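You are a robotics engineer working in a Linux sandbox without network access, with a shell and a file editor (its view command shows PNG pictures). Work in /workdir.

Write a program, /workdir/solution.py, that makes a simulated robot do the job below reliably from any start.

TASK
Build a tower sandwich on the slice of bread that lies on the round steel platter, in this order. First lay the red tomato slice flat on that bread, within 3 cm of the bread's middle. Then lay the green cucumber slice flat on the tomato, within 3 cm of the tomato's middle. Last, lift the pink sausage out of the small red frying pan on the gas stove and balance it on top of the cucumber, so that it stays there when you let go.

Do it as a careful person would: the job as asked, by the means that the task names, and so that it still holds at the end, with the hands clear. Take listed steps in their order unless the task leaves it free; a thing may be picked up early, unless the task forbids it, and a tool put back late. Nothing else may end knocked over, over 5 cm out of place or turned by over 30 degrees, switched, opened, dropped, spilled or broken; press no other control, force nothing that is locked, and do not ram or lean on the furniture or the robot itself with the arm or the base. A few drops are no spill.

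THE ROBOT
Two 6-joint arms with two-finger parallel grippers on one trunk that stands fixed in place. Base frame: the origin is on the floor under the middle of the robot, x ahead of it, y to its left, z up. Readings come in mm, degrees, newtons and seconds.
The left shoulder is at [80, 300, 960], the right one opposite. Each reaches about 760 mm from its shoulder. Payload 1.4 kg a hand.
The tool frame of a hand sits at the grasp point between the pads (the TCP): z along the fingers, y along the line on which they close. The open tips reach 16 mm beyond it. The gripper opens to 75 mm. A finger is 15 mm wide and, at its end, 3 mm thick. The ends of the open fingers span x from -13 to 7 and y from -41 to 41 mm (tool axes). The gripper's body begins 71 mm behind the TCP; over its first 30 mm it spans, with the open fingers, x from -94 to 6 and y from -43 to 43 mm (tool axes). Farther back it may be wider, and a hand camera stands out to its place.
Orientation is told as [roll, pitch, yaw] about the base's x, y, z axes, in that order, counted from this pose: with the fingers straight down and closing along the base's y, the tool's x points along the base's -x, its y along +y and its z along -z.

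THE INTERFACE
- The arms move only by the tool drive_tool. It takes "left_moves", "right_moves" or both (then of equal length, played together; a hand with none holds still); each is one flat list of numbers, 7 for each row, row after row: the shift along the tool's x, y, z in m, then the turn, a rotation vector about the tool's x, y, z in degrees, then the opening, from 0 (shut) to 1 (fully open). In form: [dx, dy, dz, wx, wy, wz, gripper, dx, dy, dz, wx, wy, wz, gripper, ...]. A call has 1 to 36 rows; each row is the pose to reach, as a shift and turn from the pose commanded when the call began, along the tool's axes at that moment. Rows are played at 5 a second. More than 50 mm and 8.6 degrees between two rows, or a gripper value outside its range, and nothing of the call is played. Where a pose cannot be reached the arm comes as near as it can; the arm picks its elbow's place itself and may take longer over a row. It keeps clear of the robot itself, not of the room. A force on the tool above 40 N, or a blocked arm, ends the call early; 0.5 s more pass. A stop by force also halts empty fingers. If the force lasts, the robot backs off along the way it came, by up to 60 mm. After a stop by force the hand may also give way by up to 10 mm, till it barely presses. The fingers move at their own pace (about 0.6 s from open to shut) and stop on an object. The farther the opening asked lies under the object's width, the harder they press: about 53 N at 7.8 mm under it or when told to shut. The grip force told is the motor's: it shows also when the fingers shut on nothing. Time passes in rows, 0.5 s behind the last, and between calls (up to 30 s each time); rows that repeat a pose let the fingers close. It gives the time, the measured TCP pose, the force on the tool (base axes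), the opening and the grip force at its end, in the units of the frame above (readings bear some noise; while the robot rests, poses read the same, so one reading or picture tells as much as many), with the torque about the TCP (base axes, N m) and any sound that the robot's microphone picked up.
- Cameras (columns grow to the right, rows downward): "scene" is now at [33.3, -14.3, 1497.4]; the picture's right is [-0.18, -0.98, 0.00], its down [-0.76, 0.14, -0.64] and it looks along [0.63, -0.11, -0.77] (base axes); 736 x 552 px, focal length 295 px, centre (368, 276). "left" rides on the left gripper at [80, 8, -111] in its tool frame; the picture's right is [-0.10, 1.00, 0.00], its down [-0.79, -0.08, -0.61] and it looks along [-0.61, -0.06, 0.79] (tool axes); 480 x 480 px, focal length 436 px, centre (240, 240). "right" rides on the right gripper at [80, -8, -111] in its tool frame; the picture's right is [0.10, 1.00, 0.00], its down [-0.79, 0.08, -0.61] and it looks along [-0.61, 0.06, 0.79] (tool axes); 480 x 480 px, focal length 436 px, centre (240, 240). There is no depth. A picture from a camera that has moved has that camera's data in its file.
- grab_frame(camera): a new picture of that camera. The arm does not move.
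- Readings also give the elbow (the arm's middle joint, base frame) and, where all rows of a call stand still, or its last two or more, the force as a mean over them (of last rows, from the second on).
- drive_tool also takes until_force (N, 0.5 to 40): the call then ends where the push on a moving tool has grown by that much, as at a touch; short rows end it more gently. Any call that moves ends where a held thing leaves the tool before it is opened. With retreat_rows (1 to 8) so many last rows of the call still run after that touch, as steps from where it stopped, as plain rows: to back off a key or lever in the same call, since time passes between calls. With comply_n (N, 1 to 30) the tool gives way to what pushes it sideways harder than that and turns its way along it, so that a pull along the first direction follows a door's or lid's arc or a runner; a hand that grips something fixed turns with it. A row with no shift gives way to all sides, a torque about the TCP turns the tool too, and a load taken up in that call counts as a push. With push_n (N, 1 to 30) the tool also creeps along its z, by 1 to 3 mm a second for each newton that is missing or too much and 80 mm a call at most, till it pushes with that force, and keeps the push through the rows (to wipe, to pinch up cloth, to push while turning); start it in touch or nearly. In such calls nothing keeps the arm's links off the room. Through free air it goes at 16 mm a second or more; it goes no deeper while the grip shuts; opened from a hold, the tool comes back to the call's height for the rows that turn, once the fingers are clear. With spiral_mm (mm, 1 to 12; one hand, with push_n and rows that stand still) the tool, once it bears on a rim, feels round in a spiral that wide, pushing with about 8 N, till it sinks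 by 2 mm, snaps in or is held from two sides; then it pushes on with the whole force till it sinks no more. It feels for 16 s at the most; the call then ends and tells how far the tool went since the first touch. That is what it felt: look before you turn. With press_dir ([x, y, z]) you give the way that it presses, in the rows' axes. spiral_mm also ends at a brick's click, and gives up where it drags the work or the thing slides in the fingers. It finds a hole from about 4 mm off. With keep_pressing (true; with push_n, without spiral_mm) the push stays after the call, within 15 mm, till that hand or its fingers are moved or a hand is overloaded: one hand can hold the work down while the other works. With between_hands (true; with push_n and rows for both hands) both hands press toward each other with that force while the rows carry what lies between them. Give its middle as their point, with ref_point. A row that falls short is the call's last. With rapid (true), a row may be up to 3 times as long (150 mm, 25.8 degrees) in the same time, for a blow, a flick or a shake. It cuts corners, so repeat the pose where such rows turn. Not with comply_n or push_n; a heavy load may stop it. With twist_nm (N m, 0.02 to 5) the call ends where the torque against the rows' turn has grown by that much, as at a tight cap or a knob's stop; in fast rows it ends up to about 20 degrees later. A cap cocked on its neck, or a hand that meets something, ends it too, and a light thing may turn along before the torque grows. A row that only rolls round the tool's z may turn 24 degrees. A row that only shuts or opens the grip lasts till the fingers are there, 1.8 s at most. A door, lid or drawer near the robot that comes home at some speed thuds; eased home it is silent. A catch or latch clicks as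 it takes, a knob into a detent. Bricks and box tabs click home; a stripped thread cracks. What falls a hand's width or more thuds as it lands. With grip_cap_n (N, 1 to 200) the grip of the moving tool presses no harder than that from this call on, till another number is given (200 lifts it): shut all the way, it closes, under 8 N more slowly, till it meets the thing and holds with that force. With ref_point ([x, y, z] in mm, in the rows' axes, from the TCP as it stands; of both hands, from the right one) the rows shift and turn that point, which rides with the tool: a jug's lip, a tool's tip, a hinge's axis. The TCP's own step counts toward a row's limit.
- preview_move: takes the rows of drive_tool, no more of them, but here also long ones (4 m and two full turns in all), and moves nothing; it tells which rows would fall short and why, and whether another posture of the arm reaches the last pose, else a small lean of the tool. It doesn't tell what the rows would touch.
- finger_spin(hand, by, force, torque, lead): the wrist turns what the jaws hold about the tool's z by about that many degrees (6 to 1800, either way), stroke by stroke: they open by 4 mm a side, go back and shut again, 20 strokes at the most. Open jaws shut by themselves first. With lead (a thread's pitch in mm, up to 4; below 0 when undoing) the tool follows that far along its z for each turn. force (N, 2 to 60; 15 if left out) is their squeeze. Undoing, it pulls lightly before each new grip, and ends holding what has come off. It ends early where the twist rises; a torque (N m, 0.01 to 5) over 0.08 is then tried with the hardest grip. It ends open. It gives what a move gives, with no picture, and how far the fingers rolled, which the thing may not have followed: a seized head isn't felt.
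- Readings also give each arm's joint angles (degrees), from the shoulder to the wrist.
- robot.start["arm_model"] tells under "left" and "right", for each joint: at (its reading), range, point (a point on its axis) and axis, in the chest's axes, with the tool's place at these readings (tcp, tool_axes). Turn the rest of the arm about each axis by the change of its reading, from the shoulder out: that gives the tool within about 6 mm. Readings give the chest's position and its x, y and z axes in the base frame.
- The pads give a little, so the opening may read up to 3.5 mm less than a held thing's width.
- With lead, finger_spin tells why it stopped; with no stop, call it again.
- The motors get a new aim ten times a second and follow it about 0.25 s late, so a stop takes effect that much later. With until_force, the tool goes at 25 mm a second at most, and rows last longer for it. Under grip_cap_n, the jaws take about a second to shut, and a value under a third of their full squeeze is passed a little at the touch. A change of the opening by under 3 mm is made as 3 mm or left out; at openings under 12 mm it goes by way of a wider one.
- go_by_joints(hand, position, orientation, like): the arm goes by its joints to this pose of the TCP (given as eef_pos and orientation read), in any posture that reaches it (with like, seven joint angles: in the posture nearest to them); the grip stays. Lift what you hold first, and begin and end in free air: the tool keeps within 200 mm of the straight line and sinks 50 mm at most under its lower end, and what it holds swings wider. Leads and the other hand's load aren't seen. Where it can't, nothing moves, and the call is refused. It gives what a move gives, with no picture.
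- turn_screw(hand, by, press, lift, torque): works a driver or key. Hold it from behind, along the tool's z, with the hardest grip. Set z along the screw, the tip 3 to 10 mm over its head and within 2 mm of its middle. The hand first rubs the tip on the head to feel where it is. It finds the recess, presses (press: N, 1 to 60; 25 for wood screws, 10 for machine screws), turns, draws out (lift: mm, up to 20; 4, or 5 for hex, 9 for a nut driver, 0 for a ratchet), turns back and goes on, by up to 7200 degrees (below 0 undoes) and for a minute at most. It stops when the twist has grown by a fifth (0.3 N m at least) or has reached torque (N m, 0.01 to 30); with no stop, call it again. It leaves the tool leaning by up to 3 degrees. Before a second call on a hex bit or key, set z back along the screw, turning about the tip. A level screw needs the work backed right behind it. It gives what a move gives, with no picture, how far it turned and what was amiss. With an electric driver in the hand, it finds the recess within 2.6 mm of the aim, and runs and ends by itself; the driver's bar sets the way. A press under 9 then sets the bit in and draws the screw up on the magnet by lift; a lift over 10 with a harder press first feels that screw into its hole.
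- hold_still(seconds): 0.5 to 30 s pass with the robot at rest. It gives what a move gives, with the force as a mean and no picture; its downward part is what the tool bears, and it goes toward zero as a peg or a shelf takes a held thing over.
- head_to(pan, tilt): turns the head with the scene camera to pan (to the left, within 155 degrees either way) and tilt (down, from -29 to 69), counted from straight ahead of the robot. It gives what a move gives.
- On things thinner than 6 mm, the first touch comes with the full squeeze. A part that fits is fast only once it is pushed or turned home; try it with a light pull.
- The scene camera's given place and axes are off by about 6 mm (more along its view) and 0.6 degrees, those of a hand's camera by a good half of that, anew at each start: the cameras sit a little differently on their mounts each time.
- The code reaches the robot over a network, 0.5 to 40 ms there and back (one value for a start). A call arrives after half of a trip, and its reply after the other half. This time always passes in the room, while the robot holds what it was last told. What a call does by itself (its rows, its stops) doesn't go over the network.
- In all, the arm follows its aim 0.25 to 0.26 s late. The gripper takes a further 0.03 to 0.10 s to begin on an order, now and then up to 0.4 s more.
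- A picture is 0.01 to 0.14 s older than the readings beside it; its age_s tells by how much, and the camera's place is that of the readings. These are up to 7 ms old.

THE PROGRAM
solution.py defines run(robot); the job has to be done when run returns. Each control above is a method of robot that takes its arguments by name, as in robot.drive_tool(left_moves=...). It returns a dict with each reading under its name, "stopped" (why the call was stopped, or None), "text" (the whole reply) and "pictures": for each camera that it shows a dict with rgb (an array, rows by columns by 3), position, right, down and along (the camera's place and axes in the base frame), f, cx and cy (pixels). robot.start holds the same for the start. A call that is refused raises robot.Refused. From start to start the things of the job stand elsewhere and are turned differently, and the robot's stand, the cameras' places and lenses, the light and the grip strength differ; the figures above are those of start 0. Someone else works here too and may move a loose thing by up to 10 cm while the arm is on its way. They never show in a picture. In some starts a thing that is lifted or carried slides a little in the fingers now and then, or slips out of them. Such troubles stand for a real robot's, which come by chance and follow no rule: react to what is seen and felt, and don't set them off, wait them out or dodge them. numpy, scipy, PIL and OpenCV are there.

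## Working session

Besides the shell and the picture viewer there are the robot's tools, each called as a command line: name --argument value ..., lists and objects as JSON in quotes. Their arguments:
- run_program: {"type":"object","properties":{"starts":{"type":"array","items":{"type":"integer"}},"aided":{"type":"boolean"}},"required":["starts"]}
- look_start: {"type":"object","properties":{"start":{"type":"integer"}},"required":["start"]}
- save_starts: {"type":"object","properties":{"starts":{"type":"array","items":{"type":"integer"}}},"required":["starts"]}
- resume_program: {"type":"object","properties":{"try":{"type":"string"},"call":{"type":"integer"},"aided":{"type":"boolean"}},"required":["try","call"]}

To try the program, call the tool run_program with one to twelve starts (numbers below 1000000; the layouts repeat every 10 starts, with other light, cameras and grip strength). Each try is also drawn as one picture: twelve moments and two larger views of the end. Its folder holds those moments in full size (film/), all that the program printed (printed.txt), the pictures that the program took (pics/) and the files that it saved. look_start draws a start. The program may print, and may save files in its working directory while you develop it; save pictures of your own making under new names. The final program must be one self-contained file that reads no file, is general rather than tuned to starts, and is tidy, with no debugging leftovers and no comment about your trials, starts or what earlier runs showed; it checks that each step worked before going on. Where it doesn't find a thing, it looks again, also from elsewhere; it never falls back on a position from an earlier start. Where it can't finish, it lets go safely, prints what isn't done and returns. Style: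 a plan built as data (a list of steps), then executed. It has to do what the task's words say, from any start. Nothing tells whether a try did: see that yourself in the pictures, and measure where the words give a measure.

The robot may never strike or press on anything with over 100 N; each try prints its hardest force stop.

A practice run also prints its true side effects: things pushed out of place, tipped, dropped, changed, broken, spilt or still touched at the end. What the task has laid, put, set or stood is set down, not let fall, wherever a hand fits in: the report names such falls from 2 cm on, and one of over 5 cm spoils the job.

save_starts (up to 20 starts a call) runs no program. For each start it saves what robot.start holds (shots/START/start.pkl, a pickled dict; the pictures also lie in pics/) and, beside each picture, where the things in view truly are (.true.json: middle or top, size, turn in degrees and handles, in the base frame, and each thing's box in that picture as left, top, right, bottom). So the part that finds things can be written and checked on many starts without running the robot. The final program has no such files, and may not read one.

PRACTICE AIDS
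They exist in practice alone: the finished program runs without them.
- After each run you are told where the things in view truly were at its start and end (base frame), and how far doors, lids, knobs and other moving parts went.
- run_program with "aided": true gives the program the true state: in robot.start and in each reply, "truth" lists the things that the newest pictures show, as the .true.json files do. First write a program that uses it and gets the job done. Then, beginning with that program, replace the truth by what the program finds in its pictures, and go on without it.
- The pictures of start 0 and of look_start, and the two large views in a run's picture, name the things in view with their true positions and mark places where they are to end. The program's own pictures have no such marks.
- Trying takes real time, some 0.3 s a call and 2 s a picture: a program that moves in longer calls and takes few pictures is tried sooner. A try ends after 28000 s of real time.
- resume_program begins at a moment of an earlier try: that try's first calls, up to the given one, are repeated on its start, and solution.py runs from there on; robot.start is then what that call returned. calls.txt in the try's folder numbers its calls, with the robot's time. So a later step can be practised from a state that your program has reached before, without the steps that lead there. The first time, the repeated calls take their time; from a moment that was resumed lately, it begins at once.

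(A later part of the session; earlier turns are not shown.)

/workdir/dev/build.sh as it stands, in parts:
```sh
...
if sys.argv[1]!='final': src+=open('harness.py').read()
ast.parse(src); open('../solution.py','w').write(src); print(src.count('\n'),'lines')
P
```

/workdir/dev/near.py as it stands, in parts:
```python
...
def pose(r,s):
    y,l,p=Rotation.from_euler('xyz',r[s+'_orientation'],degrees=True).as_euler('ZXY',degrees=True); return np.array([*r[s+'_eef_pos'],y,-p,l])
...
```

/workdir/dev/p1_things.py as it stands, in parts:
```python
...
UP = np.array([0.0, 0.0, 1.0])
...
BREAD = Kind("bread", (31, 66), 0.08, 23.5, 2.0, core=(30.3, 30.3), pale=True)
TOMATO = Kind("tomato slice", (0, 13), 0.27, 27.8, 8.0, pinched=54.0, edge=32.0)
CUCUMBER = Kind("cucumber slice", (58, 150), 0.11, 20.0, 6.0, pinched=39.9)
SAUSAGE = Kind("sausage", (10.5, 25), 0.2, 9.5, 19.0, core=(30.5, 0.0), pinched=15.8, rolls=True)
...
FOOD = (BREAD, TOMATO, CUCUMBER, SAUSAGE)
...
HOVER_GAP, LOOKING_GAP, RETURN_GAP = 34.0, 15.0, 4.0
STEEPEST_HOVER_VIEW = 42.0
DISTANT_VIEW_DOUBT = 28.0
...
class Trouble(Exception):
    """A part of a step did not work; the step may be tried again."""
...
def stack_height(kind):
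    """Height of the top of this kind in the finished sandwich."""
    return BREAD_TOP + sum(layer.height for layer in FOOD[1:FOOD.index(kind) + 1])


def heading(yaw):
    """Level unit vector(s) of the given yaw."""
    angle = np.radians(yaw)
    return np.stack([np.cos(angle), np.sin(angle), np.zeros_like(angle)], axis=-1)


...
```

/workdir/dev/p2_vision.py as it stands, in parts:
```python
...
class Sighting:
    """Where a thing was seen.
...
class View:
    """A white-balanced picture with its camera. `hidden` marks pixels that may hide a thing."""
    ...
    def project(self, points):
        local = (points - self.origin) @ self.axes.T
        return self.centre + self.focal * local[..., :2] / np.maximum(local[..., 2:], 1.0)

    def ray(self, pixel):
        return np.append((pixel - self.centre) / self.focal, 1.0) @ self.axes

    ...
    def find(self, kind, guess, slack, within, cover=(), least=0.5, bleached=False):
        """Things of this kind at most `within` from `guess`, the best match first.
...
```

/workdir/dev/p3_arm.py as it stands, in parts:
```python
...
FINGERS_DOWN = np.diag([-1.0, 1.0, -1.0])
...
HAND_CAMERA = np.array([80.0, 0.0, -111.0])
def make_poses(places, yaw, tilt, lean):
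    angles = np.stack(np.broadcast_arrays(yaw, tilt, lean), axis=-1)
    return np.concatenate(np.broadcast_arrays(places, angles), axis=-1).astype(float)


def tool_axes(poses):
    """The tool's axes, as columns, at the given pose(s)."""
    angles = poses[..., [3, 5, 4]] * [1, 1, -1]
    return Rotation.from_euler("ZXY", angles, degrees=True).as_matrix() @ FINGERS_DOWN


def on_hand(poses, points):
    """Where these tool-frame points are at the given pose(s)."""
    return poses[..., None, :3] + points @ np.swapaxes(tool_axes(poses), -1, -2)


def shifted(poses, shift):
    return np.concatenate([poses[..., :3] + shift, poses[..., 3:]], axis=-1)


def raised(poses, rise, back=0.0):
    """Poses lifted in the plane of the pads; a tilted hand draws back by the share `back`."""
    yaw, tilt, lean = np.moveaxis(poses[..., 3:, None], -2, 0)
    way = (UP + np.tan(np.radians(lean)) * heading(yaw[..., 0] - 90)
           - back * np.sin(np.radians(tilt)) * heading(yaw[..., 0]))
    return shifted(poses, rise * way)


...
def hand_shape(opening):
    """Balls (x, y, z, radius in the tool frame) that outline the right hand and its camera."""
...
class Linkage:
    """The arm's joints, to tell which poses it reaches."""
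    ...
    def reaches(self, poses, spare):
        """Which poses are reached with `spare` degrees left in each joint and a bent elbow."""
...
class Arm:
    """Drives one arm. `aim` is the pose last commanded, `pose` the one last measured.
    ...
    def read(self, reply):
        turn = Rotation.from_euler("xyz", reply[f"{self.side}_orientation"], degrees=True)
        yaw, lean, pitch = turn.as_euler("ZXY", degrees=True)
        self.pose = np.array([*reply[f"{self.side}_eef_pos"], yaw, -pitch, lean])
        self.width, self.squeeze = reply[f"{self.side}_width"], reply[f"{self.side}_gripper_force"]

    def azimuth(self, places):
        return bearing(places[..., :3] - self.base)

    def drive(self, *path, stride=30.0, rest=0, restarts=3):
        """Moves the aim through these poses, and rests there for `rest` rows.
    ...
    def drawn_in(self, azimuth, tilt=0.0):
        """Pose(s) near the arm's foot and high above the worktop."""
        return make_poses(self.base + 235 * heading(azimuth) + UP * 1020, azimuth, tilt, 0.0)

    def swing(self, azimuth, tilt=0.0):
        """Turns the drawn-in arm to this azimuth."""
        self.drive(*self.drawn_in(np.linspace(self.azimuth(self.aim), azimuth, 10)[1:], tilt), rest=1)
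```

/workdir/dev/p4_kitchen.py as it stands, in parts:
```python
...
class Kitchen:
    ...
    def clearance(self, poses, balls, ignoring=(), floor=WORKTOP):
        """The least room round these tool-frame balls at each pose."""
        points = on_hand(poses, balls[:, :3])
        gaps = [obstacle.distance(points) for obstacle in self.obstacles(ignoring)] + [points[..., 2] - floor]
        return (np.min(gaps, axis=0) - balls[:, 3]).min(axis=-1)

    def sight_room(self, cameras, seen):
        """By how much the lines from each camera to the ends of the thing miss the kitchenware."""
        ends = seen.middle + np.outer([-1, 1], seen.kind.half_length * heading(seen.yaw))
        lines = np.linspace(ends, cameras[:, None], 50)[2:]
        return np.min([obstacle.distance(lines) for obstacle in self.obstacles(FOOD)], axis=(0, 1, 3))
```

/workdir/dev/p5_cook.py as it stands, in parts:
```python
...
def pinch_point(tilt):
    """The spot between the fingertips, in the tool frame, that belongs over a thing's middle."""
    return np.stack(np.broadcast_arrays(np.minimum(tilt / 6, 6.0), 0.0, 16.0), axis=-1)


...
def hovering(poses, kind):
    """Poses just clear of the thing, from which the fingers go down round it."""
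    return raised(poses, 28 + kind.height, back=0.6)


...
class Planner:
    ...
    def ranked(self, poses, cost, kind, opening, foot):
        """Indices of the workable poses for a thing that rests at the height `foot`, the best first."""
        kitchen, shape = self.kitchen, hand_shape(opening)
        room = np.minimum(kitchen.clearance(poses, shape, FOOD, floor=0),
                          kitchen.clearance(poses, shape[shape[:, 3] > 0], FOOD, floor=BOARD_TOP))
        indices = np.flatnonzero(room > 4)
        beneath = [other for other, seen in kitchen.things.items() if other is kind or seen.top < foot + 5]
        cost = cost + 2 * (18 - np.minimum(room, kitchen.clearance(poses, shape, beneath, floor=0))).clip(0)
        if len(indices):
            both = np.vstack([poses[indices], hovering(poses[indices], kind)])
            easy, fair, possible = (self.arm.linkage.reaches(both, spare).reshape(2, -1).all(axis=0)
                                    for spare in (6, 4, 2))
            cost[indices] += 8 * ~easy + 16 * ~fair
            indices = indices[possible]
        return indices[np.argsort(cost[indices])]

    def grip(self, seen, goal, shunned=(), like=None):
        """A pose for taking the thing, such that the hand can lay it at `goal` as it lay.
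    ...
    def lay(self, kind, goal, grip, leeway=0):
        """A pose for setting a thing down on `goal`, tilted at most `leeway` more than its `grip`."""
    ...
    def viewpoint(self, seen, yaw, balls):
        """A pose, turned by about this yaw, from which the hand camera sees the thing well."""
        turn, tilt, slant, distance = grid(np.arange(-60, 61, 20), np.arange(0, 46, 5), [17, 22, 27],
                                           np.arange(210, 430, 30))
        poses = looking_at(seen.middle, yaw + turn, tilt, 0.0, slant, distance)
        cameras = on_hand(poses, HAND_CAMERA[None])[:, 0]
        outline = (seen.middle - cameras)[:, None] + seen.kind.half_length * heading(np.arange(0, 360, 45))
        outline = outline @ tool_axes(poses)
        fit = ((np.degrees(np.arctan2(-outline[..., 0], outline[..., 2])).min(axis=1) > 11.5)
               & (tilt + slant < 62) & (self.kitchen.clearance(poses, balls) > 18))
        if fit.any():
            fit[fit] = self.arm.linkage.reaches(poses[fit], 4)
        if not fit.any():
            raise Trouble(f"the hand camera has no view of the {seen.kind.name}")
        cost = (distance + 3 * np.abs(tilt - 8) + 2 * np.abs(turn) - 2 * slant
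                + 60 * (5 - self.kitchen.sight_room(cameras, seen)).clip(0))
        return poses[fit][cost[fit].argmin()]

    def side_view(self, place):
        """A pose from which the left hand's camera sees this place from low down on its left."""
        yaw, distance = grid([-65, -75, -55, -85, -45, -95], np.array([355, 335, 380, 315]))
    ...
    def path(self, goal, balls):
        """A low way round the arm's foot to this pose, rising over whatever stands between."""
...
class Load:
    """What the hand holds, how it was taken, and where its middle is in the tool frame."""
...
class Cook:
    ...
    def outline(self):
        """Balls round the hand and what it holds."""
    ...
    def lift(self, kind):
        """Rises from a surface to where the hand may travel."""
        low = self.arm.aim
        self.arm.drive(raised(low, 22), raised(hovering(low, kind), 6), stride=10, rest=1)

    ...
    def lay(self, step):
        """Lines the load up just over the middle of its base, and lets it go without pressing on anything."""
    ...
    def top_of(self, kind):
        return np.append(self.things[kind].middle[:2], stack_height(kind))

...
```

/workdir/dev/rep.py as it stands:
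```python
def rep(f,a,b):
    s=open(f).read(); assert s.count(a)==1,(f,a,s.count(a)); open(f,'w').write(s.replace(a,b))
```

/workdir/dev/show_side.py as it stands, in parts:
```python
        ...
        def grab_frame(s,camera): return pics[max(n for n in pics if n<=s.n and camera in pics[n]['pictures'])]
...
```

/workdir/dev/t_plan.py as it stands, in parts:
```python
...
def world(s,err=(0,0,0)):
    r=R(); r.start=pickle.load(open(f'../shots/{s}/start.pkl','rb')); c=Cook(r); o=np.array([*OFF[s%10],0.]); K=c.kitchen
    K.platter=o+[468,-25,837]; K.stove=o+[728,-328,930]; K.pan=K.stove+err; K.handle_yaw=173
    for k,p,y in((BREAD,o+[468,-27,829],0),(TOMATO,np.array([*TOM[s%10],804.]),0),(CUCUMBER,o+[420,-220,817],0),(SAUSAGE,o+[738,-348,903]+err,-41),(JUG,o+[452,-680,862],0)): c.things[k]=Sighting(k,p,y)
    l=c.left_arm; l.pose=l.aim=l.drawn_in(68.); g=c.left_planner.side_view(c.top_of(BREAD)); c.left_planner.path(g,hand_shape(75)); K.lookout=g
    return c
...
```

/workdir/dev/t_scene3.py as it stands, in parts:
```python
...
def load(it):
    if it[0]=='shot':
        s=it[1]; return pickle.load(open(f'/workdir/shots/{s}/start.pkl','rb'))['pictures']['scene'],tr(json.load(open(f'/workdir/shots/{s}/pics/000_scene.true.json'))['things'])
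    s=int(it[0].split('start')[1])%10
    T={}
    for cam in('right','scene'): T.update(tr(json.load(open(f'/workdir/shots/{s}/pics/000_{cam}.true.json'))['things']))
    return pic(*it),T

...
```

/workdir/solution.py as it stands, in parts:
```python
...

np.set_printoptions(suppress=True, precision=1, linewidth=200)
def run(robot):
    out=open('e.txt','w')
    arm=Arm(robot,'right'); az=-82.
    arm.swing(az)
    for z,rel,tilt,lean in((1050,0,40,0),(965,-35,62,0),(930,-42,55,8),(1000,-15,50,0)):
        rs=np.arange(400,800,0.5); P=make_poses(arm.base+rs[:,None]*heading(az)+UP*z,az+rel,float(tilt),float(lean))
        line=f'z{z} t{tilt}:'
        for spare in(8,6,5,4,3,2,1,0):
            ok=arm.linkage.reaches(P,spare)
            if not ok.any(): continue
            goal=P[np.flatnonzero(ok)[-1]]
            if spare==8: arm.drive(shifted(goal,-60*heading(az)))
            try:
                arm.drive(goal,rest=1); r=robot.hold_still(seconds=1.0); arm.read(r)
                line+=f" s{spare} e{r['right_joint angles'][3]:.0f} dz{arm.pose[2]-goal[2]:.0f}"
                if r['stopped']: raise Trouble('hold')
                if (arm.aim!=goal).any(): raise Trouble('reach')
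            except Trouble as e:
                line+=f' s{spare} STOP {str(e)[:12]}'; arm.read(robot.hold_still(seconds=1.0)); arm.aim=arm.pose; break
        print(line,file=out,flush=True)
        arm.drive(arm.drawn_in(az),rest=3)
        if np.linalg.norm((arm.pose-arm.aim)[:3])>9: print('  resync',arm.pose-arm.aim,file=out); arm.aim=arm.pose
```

```bash
cd /workdir/dev; cat > t_1005b.py <<'E'
import json,pickle
exec(''.join(open(f).read() for f in ('p1_things.py','p2_vision.py','p3_arm.py')))
np.set_printoptions(suppress=True,precision=1,linewidth=200)
st=pickle.load(open('../shots/5/start.pkl','rb')); L=Linkage(st,'right')
# camera axes in the tool frame, from the start
p=st['pictures']['right']; C0=np.array([p['right'],p['down'],p['along']]).T
T0=Rotation.from_euler('xyz',st['right_orientation'],degrees=True).as_matrix()@FINGERS_DOWN
Rc=T0.T@C0; pc=T0.T@(np.array(p['position'])-st['right_eef_pos'])
for n in (11,13,63,72,120,129,131,133,136,150,162,172,175,185,195,197,199,202,211,213,223,225,235,237,239,241):
    q=json.load(open(f'../runs/052_start1005/pics/{n:03d}_right.json')); T=np.array([q['right'],q['down'],q['along']]).T@Rc.T
    y,l,pi=Rotation.from_matrix(T@FINGERS_DOWN).as_euler('ZXY',degrees=True); pose=np.array([*(q['position']-T@pc),y,-pi,l])
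    print(n,pose,[s for s in np.arange(-4,12,0.5) if L.reaches(pose[None],s)[0]][-1:])
E
python3 t_1005b.py
```

```text
11 [ 391.9 -495.4  884.6  -30.6   10.     0.4] [np.float64(11.5)]
13 [ 409.4 -513.5  857.4  -31.3   15.4    0.4] [np.float64(11.5)]
63 [444.4 -29.5 895.8  33.4   9.5  -0.4] [np.float64(10.5)]
72 [ 380.6 -238.2  905.7   10.7   15.4    0.2] [np.float64(11.5)]
120 [445.2 -30.5 897.4  34.6   9.3  -0.2] [np.float64(10.0)]
129 [ 609.1 -344.3 1043.1   -4.7   39.     0.2] [np.float64(4.5)]
131 [ 588.6 -371.9 1057.8    5.2   39.3    0. ] [np.float64(6.0)]
133 [ 564.5 -351.9 1097.8   -1.2   40.3   -0.1] [np.float64(6.0)]
136 [ 567.6 -313.6 1098.3  -11.    39.9    0.2] [np.float64(5.0)]
150 [ 613.5 -345.7 1054.8   -4.8   40.3   -0.2] [np.float64(2.0)]
162 [ 609.5 -342.1 1056.3   -4.5   40.9    0.2] [np.float64(4.5)]
172 [ 608.4 -344.3 1060.5   -4.6   41.3    0.1] [np.float64(4.5)]
175 [ 545.7 -363.4 1115.4    2.5   40.    -0.3] [np.float64(5.0)]
185 [ 608.9 -343.2 1059.2   -4.6   41.     0.3] [np.float64(4.5)]
195 [ 609.  -342.8 1061.8   -4.7   41.7    0.3] [np.float64(4.5)]
197 [ 588.9 -370.7 1072.     5.1   41.1   -0.4] [np.float64(5.5)]
199 [ 589.2 -312.6 1077.2  -14.1   41.5    0.3] [np.float64(6.0)]
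202 [ 614.9 -325.4 1047.6   -4.    41.2    0.1] [np.float64(5.5)]
211 [ 609.5 -342.8 1058.5   -4.6   40.9    0.3] [np.float64(4.0)]
213 [ 586.9 -371.2 1069.6    5.    40.6   -0.3] [np.float64(5.5)]
223 [ 609.  -342.8 1055.9   -4.6   40.8    0.2] [np.float64(4.5)]
225 [ 588.9 -371.4 1069.5    5.3   40.6   -0. ] [np.float64(5.0)]
235 [ 607.5 -343.1 1055.    -4.7   40.7    0.1] [np.float64(5.0)]
237 [ 587.8 -371.  1064.5    5.2   40.1   -0.2] [np.float64(6.0)]
239 [ 589.3 -312.9 1076.6  -14.    41.3    0.3] [np.float64(6.0)]
241 [ 610.9 -343.4 1049.1    1.7   41.2   -0.2] [np.float64(6.0)]
```

```bash
cd /workdir/dev; python3 - <<'E'
src='\n\n\n'.join(open(p).read().strip('\n') for p in('p1_things.py','p2_vision.py','p3_arm.py'))+'''

np.set_printoptions(suppress=True, precision=1, linewidth=200)
def run(robot):
    out=open('e.txt','w')
    arm=Arm(robot,'right'); T=np.array([738.,-348,903])
    for az,z,rel,tilt,lean in((-5.,1050,0,40,0),(-5.,1010,-42,55,8),(-5.,1020,-35,62,0)):
        arm.swing(az)
        rs=np.arange(400,800,0.5); P=make_poses(arm.base+rs[:,None]*heading(az)+UP*z,az+rel,float(tilt),float(lean))
        line=f'z{z} t{tilt}:'; first=None
        for spare in(12,8,6,5,4,3,2,1,0):
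            ok=arm.linkage.reaches(P,spare)
            if not ok.any(): continue
            goal=P[np.flatnonzero(ok)[-1]]
            if first is None: arm.drive(shifted(goal,-40*heading(az)+UP*10))
            try:
                arm.drive(goal,rest=1); r=robot.hold_still(seconds=1.0); arm.read(r)
                v=View(robot.grab_frame(camera='right')['pictures']['right'])
                if rel==0:
                    f=v.find(SAUSAGE,T,(60,60),200,bleached=True); e=f[0].middle[2]-T[2] if f else np.nan; first=1
                else:
                    g=v.grey[:150,120:360].astype(np.float32)
                    if first is None: first=(g,v)
                    (dx,dy),_=cv2.phaseCorrelate(first[0],g); far=first[1].origin+400*first[1].ray(np.array([240.,75]))
                    e=(dy-(v.project(far)[1]-75))*400/v.focal+(0 if first[0] is g else first[2]); first=(g,v,e)
                line+=f" s{spare} e{r['right_joint angles'][3]:.0f} dz{arm.pose[2]-goal[2]:.0f} sag{e:.0f} |"
                if r['stopped']: raise Trouble('hold')
                if (arm.aim!=goal).any(): raise Trouble('reach')
                if rel==0 and e>75: break
            except Trouble as e:
                line+=f' s{spare} STOP {str(e)[:12]}'; arm.read(robot.hold_still(seconds=1.0)); arm.aim=arm.pose; break
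        print(line,file=out,flush=True)
        arm.drive(shifted(arm.aim,-40*heading(az)+UP*20),arm.drawn_in(az),rest=3)
        if np.linalg.norm((arm.pose-arm.aim)[:3])>12: print('  resync',arm.pose-arm.aim,file=out); arm.aim=arm.pose
'''
open('../solution.py','w').write(src)
E
```

```text
(no output)
```

run_program --starts '[1005,600,601,605]' --aided true

```text
start 1005: the program ran to its end; ended at 86 s after 76 calls; force stops 3, the hardest at 40 N; side effects: none; picture: runs/060_start1005/film.png
truly, at the start (base frame, mm): slice of tomato middle [412.0, -505.0, 804.0], turned -79.0 degrees; slice of bread middle [468.0, -27.0, 824.0]; slice of cucumber middle [420.0, -220.0, 817.0], turned 180.0 degrees; sausage middle [738.0, -348.0, 903.0]; chopping board middle [463.0, -88.0, 807.0], turned 180.0 degrees; steel platter middle [468.0, -25.0, 825.0], turned 180.0 degrees; right press dial middle [611.0, -115.0, 864.0], turned to 0.0 degrees (shut 0.0, open 240.0); left press dial middle [611.0, 150.0, 864.0], turned to 0.0 degrees (shut 0.0, open 240.0); red frying pan middle [651.0, -320.0, 920.0], turned 174.0 degrees; drip tray middle [629.0, 46.0, 915.0], turned 180.0 degrees; cartridge lever middle [605.0, -507.0, 828.0], slid to 30.0 (shut 0.0, open 30.0)
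truly, at the end (base frame, mm): slice of tomato middle [412.0, -505.0, 804.0], turned -79.0 degrees; slice of bread middle [468.0, -27.0, 824.0]; slice of cucumber middle [420.0, -220.0, 817.0], turned 180.0 degrees; sausage middle [738.0, -348.0, 903.0]; chopping board middle [463.0, -88.0, 807.0], turned 180.0 degrees; left press dial middle [611.0, 150.0, 864.0], turned to 0.0 degrees (shut 0.0, open 240.0); steel platter middle [468.0, -25.0, 825.0], turned 180.0 degrees; jug lid middle [452.0, -680.0, 980.0], turned 180.0 degrees; right press dial middle [611.0, -115.0, 864.0], turned to 0.0 degrees (shut 0.0, open 240.0); drink jug middle [452.0, -680.0, 883.0], turned 180.0 degrees; drip tray middle [629.0, 46.0, 915.0], turned 180.0 degrees; red frying pan middle [651.0, -320.0, 920.0], turned 174.0 degrees
truly, parts that move: right press dial turns from 0 (shut) to 240 (open) degrees: 0 at the start, 0 to 0 on the way, 0 at the end; left press dial turns from 0 (shut) to 240 (open) degrees: 0 at the start, 0 to 0 on the way, 0 at the end; cartridge lever slides from 0 (shut) to 30 (open) mm: 30 at the start, 30 to 30 on the way, 30 at the end; stove knob turns from 0 (shut) to 150 (open) degrees: 0 at the start, 0 to 0 on the way, 0 at the end; cartridge cover turns from 0 (shut) to 92 (open) degrees: -0 at the start, -0 to -0 on the way, -0 at the end; right press lid turns from 0 (shut) to 42 (open) degrees: 20.5 at the start, 20.5 to 20.5 on the way, 20.5 at the end

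start 600: the program ran to its end; ended at 97 s after 90 calls; force stops 0; side effects: none; picture: runs/060_start600/film.png
truly, at the start (base frame, mm): slice of tomato middle [410.0, -439.0, 804.0], turned 165.0 degrees; slice of bread middle [468.0, -27.0, 824.0]; slice of cucumber middle [420.0, -220.0, 817.0], turned 180.0 degrees; chopping board middle [463.0, -88.0, 807.0], turned 180.0 degrees; steel platter middle [468.0, -25.0, 825.0], turned 180.0 degrees; right press dial middle [611.0, -115.0, 864.0], turned to 0.0 degrees (shut 0.0, open 240.0); drip tray middle [629.0, 46.0, 915.0], turned 180.0 degrees; left press dial middle [611.0, 150.0, 864.0], turned to 0.0 degrees (shut 0.0, open 240.0)
truly, at the end (base frame, mm): slice of tomato middle [410.0, -439.0, 804.0], turned 165.0 degrees; slice of bread middle [468.0, -27.0, 824.0]; slice of cucumber middle [420.0, -220.0, 817.0], turned 180.0 degrees; sausage middle [738.0, -348.0, 903.0]; steel platter middle [468.0, -25.0, 825.0], turned 180.0 degrees; chopping board middle [463.0, -88.0, 807.0], turned 180.0 degrees; drip tray middle [629.0, 46.0, 915.0], turned 180.0 degrees; left press dial middle [611.0, 150.0, 864.0], turned to 0.0 degrees (shut 0.0, open 240.0); right press dial middle [611.0, -115.0, 864.0], turned to 0.0 degrees (shut 0.0, open 240.0); drink jug middle [452.0, -680.0, 883.0], turned 180.0 degrees; red frying pan middle [651.0, -320.0, 920.0], turned 174.0 degrees
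truly, parts that move: right press dial turns from 0 (shut) to 240 (open) degrees: 0 at the start, 0 to 0 on the way, 0 at the end; left press dial turns from 0 (shut) to 240 (open) degrees: 0 at the start, 0 to 0 on the way, 0 at the end; cartridge cover turns from 0 (shut) to 92 (open) degrees: -0 at the start, -0 to -0 on the way, -0 at the end; right press lid turns from 0 (shut) to 42 (open) degrees: 20.5 at the start, 20.5 to 20.5 on the way, 20.5 at the end

start 601: the program ran to its end; ended at 98 s after 90 calls; force stops 0; side effects: none; picture: runs/060_start601/film.png
truly, at the start (base frame, mm): slice of tomato middle [452.0, -552.0, 804.0], turned 112.0 degrees; slice of bread middle [468.0, -26.0, 824.0]; slice of cucumber middle [420.0, -220.0, 817.0], turned -180.0 degrees; sausage middle [738.0, -348.0, 903.0]; jug lid middle [452.0, -680.0, 980.0], turned -180.0 degrees; drink jug middle [452.0, -680.0, 883.0], turned -180.0 degrees; left press dial middle [611.0, 150.0, 864.0], turned to 0.0 degrees (shut 0.0, open 240.0); steel platter middle [468.0, -25.0, 825.0], turned -180.0 degrees; drip tray middle [628.0, 46.0, 915.0], turned -180.0 degrees; stove knob middle [604.0, -575.0, 846.0], turned to 0.0 degrees (shut 0.0, open 150.0); cartridge lever middle [605.0, -506.0, 828.0], slid to 30.0 (shut 0.0, open 30.0)
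truly, at the end (base frame, mm): slice of tomato middle [452.0, -552.0, 804.0], turned 112.0 degrees; slice of bread middle [468.0, -26.0, 824.0]; slice of cucumber middle [420.0, -220.0, 817.0], turned -180.0 degrees; sausage middle [738.0, -348.0, 903.0]; chopping board middle [463.0, -88.0, 807.0], turned -180.0 degrees; left press dial middle [611.0, 150.0, 864.0], turned to 0.0 degrees (shut 0.0, open 240.0); steel platter middle [468.0, -25.0, 825.0], turned -180.0 degrees; right press dial middle [611.0, -115.0, 864.0], turned to 0.0 degrees (shut 0.0, open 240.0); drink jug middle [452.0, -680.0, 883.0], turned -180.0 degrees; drip tray middle [628.0, 46.0, 915.0], turned -180.0 degrees; red frying pan middle [651.0, -320.0, 920.0], turned 174.0 degrees
truly, parts that move: left press dial turns from 0 (shut) to 240 (open) degrees: 0 at the start, 0 to 0 on the way, 0 at the end; stove knob turns from 0 (shut) to 150 (open) degrees: 0 at the start, 0 to 0 on the way, 0 at the end; cartridge lever slides from 0 (shut) to 30 (open) mm: 30 at the start, 30 to 30 on the way, 30 at the end; right press dial turns from 0 (shut) to 240 (open) degrees: 0 at the start, 0 to 0 on the way, 0 at the end; cartridge cover turns from 0 (shut) to 92 (open) degrees: -0 at the start, -0 to -0 on the way, -0 at the end; right press lid turns from 0 (shut) to 42 (open) degrees: 20.5 at the start, 20.5 to 20.5 on the way, 20.5 at the end

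start 605: the program ran to its end; ended at 88 s after 72 calls; force stops 3, the hardest at 40 N; side effects: none; picture: runs/060_start605/film.png
truly, at the start (base frame, mm): slice of tomato middle [412.0, -505.0, 804.0], turned -79.0 degrees; slice of bread middle [468.0, -27.0, 824.0]; slice of cucumber middle [420.0, -220.0, 817.0], turned 180.0 degrees; sausage middle [738.0, -348.0, 903.0]; steel platter middle [468.0, -25.0, 825.0], turned 180.0 degrees; jug lid middle [452.0, -680.0, 980.0], turned 180.0 degrees; chopping board middle [463.0, -88.0, 807.0], turned 180.0 degrees; drink jug middle [452.0, -680.0, 883.0], turned 180.0 degrees; drip tray middle [629.0, 46.0, 915.0], turned 180.0 degrees; left press dial middle [611.0, 150.0, 864.0], turned to 0.0 degrees (shut 0.0, open 240.0); right press dial middle [611.0, -115.0, 864.0], turned to 0.0 degrees (shut 0.0, open 240.0); stove knob middle [604.0, -575.0, 846.0], turned to 0.0 degrees (shut 0.0, open 150.0); cartridge lever middle [605.0, -507.0, 828.0], slid to 30.0 (shut 0.0, open 30.0)
truly, at the end (base frame, mm): slice of tomato middle [412.0, -505.0, 804.0], turned -79.0 degrees; slice of bread middle [468.0, -27.0, 824.0]; slice of cucumber middle [420.0, -220.0, 817.0], turned 180.0 degrees; sausage middle [738.0, -348.0, 903.0]; steel platter middle [468.0, -25.0, 825.0], turned 180.0 degrees; chopping board middle [463.0, -88.0, 807.0], turned 180.0 degrees; drip tray middle [629.0, 46.0, 915.0], turned 180.0 degrees; left press dial middle [611.0, 150.0, 864.0], turned to 0.0 degrees (shut 0.0, open 240.0); right press dial middle [611.0, -115.0, 864.0], turned to 0.0 degrees (shut 0.0, open 240.0); drink jug middle [452.0, -680.0, 883.0], turned 180.0 degrees; red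 frying pan middle [651.0, -320.0, 920.0], turned 174.0 degrees
truly, parts that move: left press dial turns from 0 (shut) to 240 (open) degrees: 0 at the start, 0 to 0 on the way, 0 at the end; right press dial turns from 0 (shut) to 240 (open) degrees: 0 at the start, 0 to 0 on the way, 0 at the end; stove knob turns from 0 (shut) to 150 (open) degrees: 0 at the start, 0 to 0 on the way, 0 at the end; cartridge lever slides from 0 (shut) to 30 (open) mm: 30 at the start, 30 to 30 on the way, 30 at the end; cartridge cover turns from 0 (shut) to 92 (open) degrees: -0 at the start, -0 to -0 on the way, -0 at the end; right press lid turns from 0 (shut) to 42 (open) degrees: 20.5 at the start, 20.5 to 20.5 on the way, 20.5 at the end
```

```bash
cd /workdir/runs; for d in 060_*; do echo $d; cat $d/e.txt; done
```

```text
060_start1005
z1050 t40: s12 e58 dz4 sag30 | s8 e43 dz4 sag25 | s6 e37 dz4 sag28 | s5 e33 dz4 sag29 | s4 e30 dz6 sag28 | s3 e27 dz5 sag28 | s2 e27 dz-37 sag12 | s2 STOP hold
z1010 t55: s12 e58 dz20 sag0 | s8 e44 dz18 sag-0 | s6 e38 dz16 sag2 | s5 e34 dz22 sag12 | s4 e30 dz23 sag13 | s3 e27 dz25 sag15 | s2 e28 dz10 sag-8 | s1 STOP stopped in r
z1020 t62: s12 e58 dz13 sag0 | s8 e44 dz12 sag4 | s6 e37 dz9 sag2 | s5 e35 dz13 sag9 | s4 e31 dz11 sag6 | s3 e28 dz12 sag8 | s2 e28 dz-25 sag-48 | s2 STOP hold
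060_start600
z1050 t40: s12 e58 dz3 sag-9 | s8 e44 dz3 sag-7 | s6 e37 dz3 sag-8 | s5 e34 dz3 sag-9 | s4 e31 dz3 sag-11 | s3 e27 dz4 sag-10 | s2 e26 dz4 sag-11 | s1 e23 dz3 sag-11 | s0 e19 dz4 sag-12 |
z1010 t55: s12 e58 dz4 sag-0 | s8 e44 dz5 sag5 | s6 e38 dz4 sag6 | s5 e35 dz5 sag7 | s4 e32 dz5 sag8 | s3 e28 dz7 sag10 | s2 e26 dz6 sag11 | s1 e21 dz7 sag11 | s0 e20 dz6 sag12 |
z1020 t62: s12 e58 dz4 sag-0 | s8 e44 dz4 sag5 | s6 e36 dz5 sag8 | s5 e34 dz5 sag8 | s4 e31 dz5 sag8 | s3 e26 dz6 sag11 | s2 e22 dz7 sag11 | s1 e21 dz6 sag11 | s0 e19 dz5 sag11 |
060_start601
z1050 t40: s12 e58 dz3 sag-7 | s8 e44 dz4 sag-7 | s6 e36 dz5 sag-5 | s5 e34 dz4 sag-6 | s4 e30 dz4 sag-6 | s3 e27 dz5 sag-7 | s2 e22 dz6 sag-7 | s1 e21 dz6 sag-8 | s0 e21 dz6 sag-9 |
z1010 t55: s12 e58 dz4 sag0 | s8 e45 dz5 sag6 | s6 e37 dz6 sag7 | s5 e33 dz6 sag7 | s4 e30 dz6 sag8 | s3 e27 dz7 sag8 | s2 e23 dz6 sag10 | s1 e21 dz6 sag10 | s0 e19 dz6 sag9 |
z1020 t62: s12 e57 dz6 sag-0 | s8 e43 dz9 sag9 | s6 e35 dz9 sag10 | s5 e32 dz8 sag11 | s4 e30 dz8 sag11 | s3 e26 dz8 sag11 | s2 e24 dz8 sag11 | s1 e19 dz10 sag13 | s0 e19 dz9 sag12 |
060_start605
z1050 t40: s12 e58 dz4 sag31 | s8 e44 dz0 sag32 | s6 e38 dz3 sag35 | s5 e34 dz4 sag33 | s4 e32 dz2 sag34 | s3 e28 dz6 sag36 | s2 e26 dz-5 sag38 | s1 STOP stopped in r
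z1010 t55: s12 e57 dz19 sag0 | s8 e44 dz19 sag3 | s6 e37 dz19 sag4 | s5 e34 dz21 sag6 | s4 e30 dz23 sag9 | s3 e27 dz21 sag8 | s2 STOP stopped in r
z1020 t62: s12 e58 dz21 sag0 | s8 e45 dz22 sag4 | s6 e38 dz23 sag6 | s5 e34 dz23 sag7 | s4 e31 dz25 sag9 | s3 e28 dz24 sag9 | s2 STOP stopped in r
```

```bash
cd /workdir/dev; cat > t_margin.py <<'E'
import pickle,glob,re,sys
exec(''.join(open(f).read() for f in ('p1_things.py','p2_vision.py','p3_arm.py','p4_kitchen.py','p5_cook.py')))
np.set_printoptions(suppress=True,precision=0,linewidth=200)
D=pickle.load(open('elbow.pkl','rb'))
st=pickle.load(open('../shots/5/start.pkl','rb')); L=Linkage(st,'right')
def spare(p): return max([s for s in np.arange(-1,13,1) if L.reaches(p[None],s)[0]]+[-9])
rows=[]
for f in sorted(glob.glob('../runs/0[34]*/debug.txt')):
    run=f.split('/')[2]; n=int(run.split('start')[1])
    if n%10 not in(0,1,4,5,6,7) or run not in D or not len(D[run]): continue
    T=open(f).read().split('\n'); g=None; s=None
    for l in T:
        if l.startswith('sight sausage ['): s=l
        if l.startswith('GRIP'): g=np.array(l[6:-1].split(),float)
        if l.startswith('PINCH sau'): break
    else: continue
    a=D[run]; far=a[a[:,2]>670]
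    if len(far): rows.append((n%10,run,g,spare(g),spare(hovering(g,SAUSAGE)),far[:,11].min(),s.split('err')[-1]))
for r in sorted(rows,key=lambda r:r[0]): print(*r)
E
python3 t_margin.py
```

```text
0 034_start400 [ 727. -349.  911.  -37.   57.    8.] 7 9 38.2 [-5.4 -3.8 -0.8]
0 039_start410 [ 732. -348.  908.  -37.   57.    8.] 6 8 35.7 [-0.6 -2.7 -7.2]
0 043_start430 [ 724. -343.  910.  -36.   54.    8.] 6 8 34.8 [-9.2  2.4 -3.7]
0 044_start460 [ 727. -345.  913.  -37.   51.   16.] 6 9 35.8 [-5.3  3.1 -4.7]
0 047_start510 [ 735. -346.  911.  -37.   54.   16.] 7 10 39.5 [ 3.1  1.5 -8.2]
1 034_start401 [ 718. -347.  911.  -37.   54.    8.] 7 9 38.7 [-15.3  -1.5  -2. ]
1 039_start411 [ 732. -349.  907.  -38.   57.    8.] 6 8 28.9 [-0.  -4.  -7.7]
1 043_start431 [ 730. -343.  908.  -37.   57.    8.] 7 9 37.5 [-2.5  2.  -7.6]
1 043_start441 [ 729. -353.  910.  -38.   57.    8.] 6 8 36.8 [-3.1 -8.3 -2.2]
1 043_start451 [ 724. -347.  909.  -37.   54.    8.] 6 7 31.7 [-9.2 -1.1 -5.1]
1 046_start481 [ 723. -349.  912.  -37.   54.    8.] 6 7 32.4 [-9.5 -3.2  0.2]
1 047_start481 [ 725. -349.  912.  -37.   54.    8.] 5 7 29.8 [-7.8 -3.4 -0.3]
1 047_start501 [ 722. -343.  909.  -38.   54.    8.] 6 8 31.6 [-10.6   2.7  -5.7]
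1 047_start511 [ 724. -348.  910.  -39.   54.    8.] 5 7 26.7 [-9.5 -2.5 -4.3]
1 047_start521 [ 726. -350.  908.  -37.   54.    8.] 5 7 30.7 [-7.  -4.6 -6.9]
4 034_start404 [ 735. -290.  918.  -35.   57.    8.] 3 6 22.1 [ 2.7  5.4 14.3]
4 034_start414 [ 726. -286.  915.  -34.   60.    0.] 5 6 30.9 [-6.4  7.9 14.8]
4 039_start424 [ 731. -291.  919.  -34.   57.    8.] 5 7 31.9 [-1.5  4.7 16.2]
4 043_start434 [ 733. -290.  917.  -30.   60.    0.] 6 7 32.9 [ 0.7  4.7 19.5]
4 044_start464 [ 727. -288.  919.  -34.   57.    8.] 6 8 35.6 [-5.3  7.1 16.2]
4 047_start514 [ 730. -285.  917.  -34.   60.    8.] 8 9 42.5 [-1.6  9.9 13.2]
5 032_start205 [ 736. -353.  928.  -40.   60.    8.] 5 7 32.1 [ 5.3 -6.7 35.1]
5 033_start205 [ 736. -354.  924.  -33.   60.    0.] 5 6 28.6 [ 3.5 -9.3 33.2]
5 034_start405 [ 746. -350.  929.  -32.   60.    8.] 5 8 25.5 [14.4 -4.2 36.3]
5 034_start415 [ 738. -346.  924.  -31.   60.    0.] 5 6 28.0 [ 5.7 -2.  32.5]
5 039_start425 [ 743. -350.  928.  -32.   60.    8.] 6 8 34.5 [11.6 -4.7 33.9]
5 043_start435 [ 730. -347.  928.  -32.   60.    0.] 6 7 35.6 [-2.1 -2.3 42.3]
5 045_start475 [ 732. -350.  924.  -32.   60.    0.] 6 8 35.1 [-0.1 -5.3 32.6]
5 047_start505 [ 742. -355.  928.  -33.   60.    8.] 6 8 34.3 [10.7 -9.4 35.6]
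6 033_start206 [ 693. -296.  914.  -42.   48.    8.] 5 6 27.9 [8.7 0.7 3.1]
6 039_start416 [ 687. -293.  910.  -38.   54.    0.] 9 8 42.6 [3.3 1.8 3.5]
6 043_start436 [ 681. -290.  917.  -42.   48.    8.] 8 8 40.9 [-3.4  6.   8.3]
6 044_start466 [ 680. -289.  910.  -37.   51.    0.] 8 8 41.7 [-4.8  5.8  2. ]
6 046_start486 [ 685. -296.  912.  -44.   48.    8.] 7 7 37.5 [ 1.1  0.7 -1. ]
7 033_start207 [ 674. -288.  913.  -37.   51.    0.] 9 9 45.1 [-10.3   7.5   9.3]
7 034_start407 [ 677. -288.  918.  -37.   45.    8.] 8 8 42.2 [-2.3  5.3  9.7]
7 039_start407 [ 677. -287.  918.  -42.   45.    8.] 7 6 35.8 [-2.3  5.1 10.3]
7 039_start417 [ 682. -294.  917.  -37.   48.    8.] 9 10 47.3 [-2.2  2.5  8.7]
7 043_start437 [ 680. -292.  916.  -37.   54.    0.] 10 10 48.8 [-4.1  2.4 15.6]
7 046_start497 [ 683. -292.  918.  -40.   45.    8.] 6 6 32.3 [-2.1  4.6  9.1]
7 047_start497 [ 680. -289.  914.  -37.   51.    0.] 8 7 38.7 [-4.3  5.8 10.6]
```

```bash
cd /workdir/dev; cat t_plan.py; cat t_far.py | head -30; grep -n "PAN\|VIEW\|sight saus\|GRIP" ../runs/047_start505/debug.txt | tail -12
```

```text
import pickle,time,sys
exec(''.join(open(f).read() for f in ('p1_things.py','p2_vision.py','p3_arm.py','p4_kitchen.py','p5_cook.py')))
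np.set_printoptions(suppress=True,precision=0,linewidth=220)
class R: pass
TOM=[(410,-439),(452,-552),(363,-488),(360,-377),(491,-456),(412,-505),(381,-441),(473,-439),(224,-364),(343,-414)]
OFF=[(0,0),(0,0),(-100,0),(-100,0),(0,50),(0,0),(-50,50),(-50,50),(-150,50),(-100,0)]
def world(s,err=(0,0,0)):
    r=R(); r.start=pickle.load(open(f'../shots/{s}/start.pkl','rb')); c=Cook(r); o=np.array([*OFF[s%10],0.]); K=c.kitchen
    K.platter=o+[468,-25,837]; K.stove=o+[728,-328,930]; K.pan=K.stove+err; K.handle_yaw=173
    for k,p,y in((BREAD,o+[468,-27,829],0),(TOMATO,np.array([*TOM[s%10],804.]),0),(CUCUMBER,o+[420,-220,817],0),(SAUSAGE,o+[738,-348,903]+err,-41),(JUG,o+[452,-680,862],0)): c.things[k]=Sighting(k,p,y)
    l=c.left_arm; l.pose=l.aim=l.drawn_in(68.); g=c.left_planner.side_view(c.top_of(BREAD)); c.left_planner.path(g,hand_shape(75)); K.lookout=g
    return c
def sim(c,verbose=True):
    P=c.planner; a=c.arm
    def go(g):
        p=P.path(g,c.outline()); a.pose=a.aim=g; return f'{max(q[2] for q in p):.0f}'
    for st in PLAN:
        t0=time.time(); a.pose=a.aim=a.drawn_in(-88.); a.width=opening_for(st.thing); o=[]; goal=c.top_of(st.base); seen=c.things[st.thing]
        try:
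            v=P.viewpoint(seen,a.azimuth(seen.middle),c.outline()); o+=['view',v[3:5],go(v)]
            g=P.grip(seen,goal); o+=['grip',g,go(hovering(g,st.thing))]; g=P.grip(seen,goal,like=g)
            c.load=Load(st.thing,g,(seen.middle-g[:3])@tool_axes(g),st.thing.width); del c.things[st.thing]; a.width=st.thing.pinched
            l=P.lay(st.thing,goal,g,6); o+=['lay',l[3:].round(),go(hovering(l,st.thing))]
            c.load=None; c.things[st.thing]=Sighting(st.thing,goal+UP*st.thing.height/2,l[3]); a.width=75
            v=P.viewpoint(c.things[BREAD],l[3],c.outline()); o+=['insp',v[2:5],go(v)]
            go(a.drawn_in(np.clip(a.azimuth(a.pose),-40,30)))
        except Trouble as e:
            o+=['TROUBLE',e]; c.load=None; c.things[st.thing]=Sighting(st.thing,goal+UP*st.thing.height/2,0)
        if verbose or 'TROUBLE' in [x for x in o if isinstance(x,str)]: print(st.thing.name[:3],*o,f'{time.time()-t0:.1f}s')
if __name__=='__main__':
  for s in (0,1,2,4,7,8): c=world(s); print('layout',s,'left',c.kitchen.lookout); sim(c)
from t_plan import *
for s,err in ((0,(0,0,0)),(4,(12,4,9)),(4,(20,4,9)),(0,(15,-5,5)),(0,(-6,5,-6)),(0,(22,0,-10)),(7,(0,3,7)),(2,(0,0,0)),(8,(0,0,0))):
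    c=world(s,np.array(err,float)); P=c.planner; seen=c.things[SAUSAGE]; a=c.arm; a.width=47; t0=time.time()
    for k in (TOMATO,CUCUMBER): c.things[k]=Sighting(k,np.append(c.things[BREAD].middle[:2],stack_height(k)-k.height/2))
    try:
        g=P.grip(seen,c.top_of(CUCUMBER)); v=P.viewpoint(seen,g[3],c.outline()); a.pose=v; p=P.path(hovering(g,SAUSAGE),c.outline())
        print(s,err,g,'short',((seen.middle-on_hand(g,pinch_point(g[4])[None])[0])@heading(g[3])).round(),'clear',c.kitchen.clearance(g[None],hand_shape(47),FOOD,floor=0).round(),'view',v,'lay',P.lay(SAUSAGE,c.top_of(CUCUMBER),g,6)[3:],f'{time.time()-t0:.1f}')
    except Trouble as e: print(s,err,e)
113:GRIP [ 424.5 -217.2  835.3   32.9   15.     0. ]
161:VIEW [449.9 -30.3 903.8  34.6  10.    0. ]
178:VIEW [ 596.9 -359.2 1065.    -6.3   40.     0. ]
182:PAN [-8.  20.  12.2]
183:sight sausage [ 751.7 -361.2  933.1] y137 m1.00 err[ 13.7 -13.2  30.1]
184:GRIP [ 745.4 -358.5  925.8  -32.7   60.     8. ]
185:VIEW [ 586.6 -324.1 1080.3  -12.7   40.     0. ]
189:PAN [-8.  20.   9.5]
190:sight sausage [ 748.7 -357.4  938.6] y137 m1.00 err[10.7 -9.4 35.6]
191:GRIP [ 742.3 -354.6  928.5  -32.8   60.     8. ]
243:VIEW [453.6 -28.7 903.4  34.9  10.    0. ]
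252:sight sausage [466.7 -21.9 873.5] y33 m1.00 err[-5.3  6.1 18.5]
```

```bash
cd /workdir/dev; cat > t_far2.py <<'E'
from t_plan import *
def spare(L,P): return max([s for s in np.arange(-1,13,1) if L.reaches(np.atleast_2d(P),s).all()]+[-9])
for s,err in ((0,(-3,0,-5)),(1,(-10,-3,-3)),(4,(0,5,16)),(4,(8,5,16)),(5,(11,-6,35)),(5,(15,-4,36)),(5,(0,-4,36)),(6,(5,1,3)),(7,(0,3,10)),(2,(0,0,0)),(8,(0,0,0))):
    err=np.array(err,float); c=world(s,err*[1,1,.5]); P=c.planner; seen=c.things[SAUSAGE]; a=c.arm; L=a.linkage; a.width=47; t0=time.time()
    for k in (TOMATO,CUCUMBER): c.things[k]=Sighting(k,np.append(c.things[BREAD].middle[:2],stack_height(k)-k.height/2))
    try:
        a.pose=a.drawn_in(-88.); v0=P.viewpoint(seen,a.azimuth(seen.middle),c.outline()); p0=P.path(v0,c.outline())
        g=P.grip(seen,c.top_of(CUCUMBER)); v=P.viewpoint(seen,g[3],c.outline()); a.pose=v0; p1=P.path(v,c.outline()); a.pose=v; p=P.path(hovering(g,SAUSAGE),c.outline())
        room=c.kitchen.sight_room(on_hand(np.array([v0,v]),HAND_CAMERA[None])[:,0],seen)
        l=P.lay(SAUSAGE,c.top_of(CUCUMBER),g,6); a.pose=raised(hovering(g,SAUSAGE),6); c.load=Load(SAUSAGE,g,(seen.middle-g[:3])@tool_axes(g)); del c.things[SAUSAGE]; a.width=16; p3=P.path(raised(l,34,.3),c.outline())
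        print(s,err,'grip',g[3:],'short',((seen.middle-on_hand(g,pinch_point(g[4])[None])[0])@heading(g[3])).round(),'clear',c.kitchen.clearance(g[None],hand_shape(47),FOOD,floor=0).round(),'spare g/up',spare(L,g),spare(L,raised(g,22)),'views',v0[[0,2,3,4]],v[[0,2,3,4]],room,'paths',[spare(L,np.array(q)) for q in(p0,p1,p,p3)],'lay',l[3:])
    except Trouble as e: print(s,err,e)
E
python3 t_far2.py; python3 - <<'E'
from rep import rep
rep('p5_cook.py','''            both = np.vstack([poses[indices], hovering(poses[indices], kind)])
            easy, fair, possible = (self.arm.linkage.reaches(both, spare).reshape(2, -1).all(axis=0)
''','''            way = np.vstack([poses[indices], raised(poses[indices], STRAIGHT_LIFT), hovering(poses[indices], kind)])
            easy, fair, possible = (self.arm.linkage.reaches(way, spare).reshape(3, -1).all(axis=0)
''')
rep('p5_cook.py','raised(low, 22), raised','raised(low, STRAIGHT_LIFT), raised')
rep('p1_things.py','STEEPEST_HOVER_VIEW = 42.0','STRAIGHT_LIFT = 22.0\nSTEEPEST_HOVER_VIEW = 42.0')
rep('p5_cook.py','''                + 60 * (5 - self.kitchen.sight_room(cameras, seen)).clip(0))
        return poses[fit][cost[fit].argmin()]
''','''                + 60 * (5 - self.kitchen.sight_room(cameras, seen)).clip(0))
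        # A nearly straight arm may sag far below its readings.
        cost = cost[fit] + 150 * ~self.arm.linkage.reaches(poses[fit], 8)
        return poses[fit][cost.argmin()]
''')
E
echo; python3 t_far2.py
```

```text
0 [-3.  0. -5.] grip [-36.  54.   8.] short -4.0 clear [14.] spare g/up 4 1 views [ 616. 1030.   -4.   40.] [ 621. 1030.  -16.   40.] [19. 20.] paths [np.int64(3), np.int64(4), np.int64(4), np.int64(6)] lay [34. 54.  8.]
1 [-10.  -3.  -3.] grip [-36.  54.   8.] short -4.0 clear [14.] spare g/up 6 5 views [ 634. 1015.   -4.   40.] [ 614. 1031.  -16.   40.] [20. 20.] paths [np.int64(3), np.int64(4), np.int64(6), np.int64(8)] lay [34. 54.  8.]
4 [ 0.  5. 16.] grip [-36.  57.   8.] short -4.0 clear [11.] spare g/up 4 1 views [ 619. 1041.    1.   40.] [ 619. 1041.    4.   40.] [19. 19.] paths [np.int64(3), np.int64(4), np.int64(4), np.int64(5)] lay [38. 57.  8.]
4 [ 8.  5. 16.] grip [-31.  60.   8.] short -4.0 clear [7.] spare g/up 7 6 views [ 602. 1057.    1.   40.] [ 580. 1073.  -11.   40.] [19. 18.] paths [np.int64(3), np.int64(5), np.int64(6), np.int64(8)] lay [38. 60.  8.]
5 [11. -6. 35.] grip [-31.  60.   8.] short -4.0 clear [7.] spare g/up 6 5 views [ 580. 1083.   -4.   40.] [ 583. 1083.  -11.   40.] [18. 18.] paths [np.int64(3), np.int64(4), np.int64(4), np.int64(8)] lay [34. 60.  8.]
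5 [15. -4. 36.] grip [-31.  60.   8.] short -4.0 clear [7.] spare g/up 5 3 views [ 584. 1083.   -4.   40.] [ 562. 1100.  -11.   40.] [18. 18.] paths [np.int64(3), np.int64(4), np.int64(6), np.int64(7)] lay [34. 60.  8.]
5 [ 0. -4. 36.] grip [-31.  60.   0.] short -4.0 clear [11.] spare g/up 6 4 views [ 594. 1067.   -4.   40.] [ 597. 1067.  -11.   40.] [18. 18.] paths [np.int64(3), np.int64(4), np.int64(4), np.int64(7)] lay [34. 60.  0.]
6 [5. 1. 3.] grip [-41.  48.   8.] short -4.0 clear [18.] spare g/up 7 5 views [621. 990.   0.  35.] [ 602. 1007.  -21.   35.] [20. 20.] paths [np.int64(3), np.int64(4), np.int64(4), np.int64(6)] lay [42. 48.  8.]
7 [ 0.  3. 10.] grip [-41.  48.   8.] short -4.0 clear [18.] spare g/up 8 6 views [616. 994.   0.  35.] [ 597. 1010.  -21.   35.] [20. 20.] paths [np.int64(3), np.int64(5), np.int64(5), np.int64(7)] lay [42. 48.  8.]
2 [0. 0. 0.] grip [-41.  33.   8.] short -4.0 clear [24.] spare g/up 8 6 views [587. 961.  -5.  30.] [603. 972. -41.  35.] [21. 24.] paths [np.int64(3), np.int64(6), np.int64(6), np.int64(6)] lay [42. 33.  8.]
8 [0. 0. 0.] grip [-41.  21.   8.] short -4.0 clear [19.] spare g/up 9 8 views [548. 969.   0.  20.] [553. 965. -41.  25.] [33. 31.] paths [np.int64(3), np.int64(8), np.int64(7), np.int64(6)] lay [51. 21.  8.]

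0 [-3.  0. -5.] grip [-36.  57.   8.] short -4.0 clear [11.] spare g/up 7 6 views [ 591. 1047.   -4.   40.] [ 572. 1063.  -16.   40.] [19. 19.] paths [np.int64(3), np.int64(9), np.int64(9), np.int64(9)] lay [34. 57.  8.]
1 [-10.  -3.  -3.] grip [-41.  57.   8.] short -4.0 clear [13.] spare g/up 7 6 views [ 609. 1031.   -4.   40.] [ 609. 1031.   -1.   40.] [19. 19.] paths [np.int64(3), np.int64(8), np.int64(8), np.int64(8)] lay [34. 57.  8.]
4 [ 0.  5. 16.] grip [-36.  60.   8.] short -4.0 clear [8.] spare g/up 7 6 views [ 569. 1073.    1.   40.] [ 569. 1073.    4.   40.] [19. 19.] paths [np.int64(3), np.int64(9), np.int64(7), np.int64(8)] lay [38. 60.  8.]
4 [ 8.  5. 16.] grip [-31.  60.   8.] short -4.0 clear [7.] spare g/up 7 6 views [ 577. 1073.    1.   40.] [ 555. 1090.  -11.   40.] [19. 18.] paths [np.int64(3), np.int64(8), np.int64(8), np.int64(8)] lay [38. 60.  8.]
5 [11. -6. 35.] grip [-31.  60.   8.] short -4.0 clear [7.] spare g/up 6 5 views [ 530. 1116.   -4.   40.] [ 533. 1116.  -11.   40.] [17. 17.] paths [np.int64(3), np.int64(8), np.int64(8), np.int64(8)] lay [34. 60.  8.]
5 [15. -4. 36.] grip [-41.  60.  16.] short -4.0 clear [4.] spare g/up 6 5 views [ 534. 1116.   -4.   40.] [ 533. 1116.   -1.   40.] [17. 18.] paths [np.int64(3), np.int64(8), np.int64(8), np.int64(8)] lay [34. 60. 16.]
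5 [ 0. -4. 36.] grip [-36.  60.   8.] short -4.0 clear [8.] spare g/up 8 6 views [ 544. 1100.   -4.   40.] [ 527. 1116.  -16.   40.] [18. 18.] paths [np.int64(3), np.int64(8), np.int64(8), np.int64(9)] lay [34. 60.  8.]
6 [5. 1. 3.] grip [-41.  51.   8.] short -4.0 clear [18.] spare g/up 9 8 views [ 596. 1007.    0.   35.] [ 605. 1018.  -21.   40.] [20. 20.] paths [np.int64(3), np.int64(8), np.int64(8), np.int64(9)] lay [42. 51.  8.]
7 [ 0.  3. 10.] grip [-41.  48.   8.] short -4.0 clear [18.] spare g/up 8 6 views [ 591. 1010.    0.   35.] [ 600. 1021.  -21.   40.] [20. 20.] paths [np.int64(3), np.int64(8), np.int64(8), np.int64(7)] lay [42. 48.  8.]
2 [0. 0. 0.] grip [-41.  33.   8.] short -4.0 clear [24.] spare g/up 8 6 views [587. 961.  -5.  30.] [590. 961. -21.  30.] [21. 22.] paths [np.int64(3), np.int64(9), np.int64(7), np.int64(6)] lay [42. 33.  8.]
8 [0. 0. 0.] grip [-41.  21.   8.] short -4.0 clear [19.] spare g/up 9 8 views [548. 969.   0.  20.] [553. 965. -41.  25.] [33. 31.] paths [np.int64(3), np.int64(8), np.int64(7), np.int64(6)] lay [51. 21.  8.]
```

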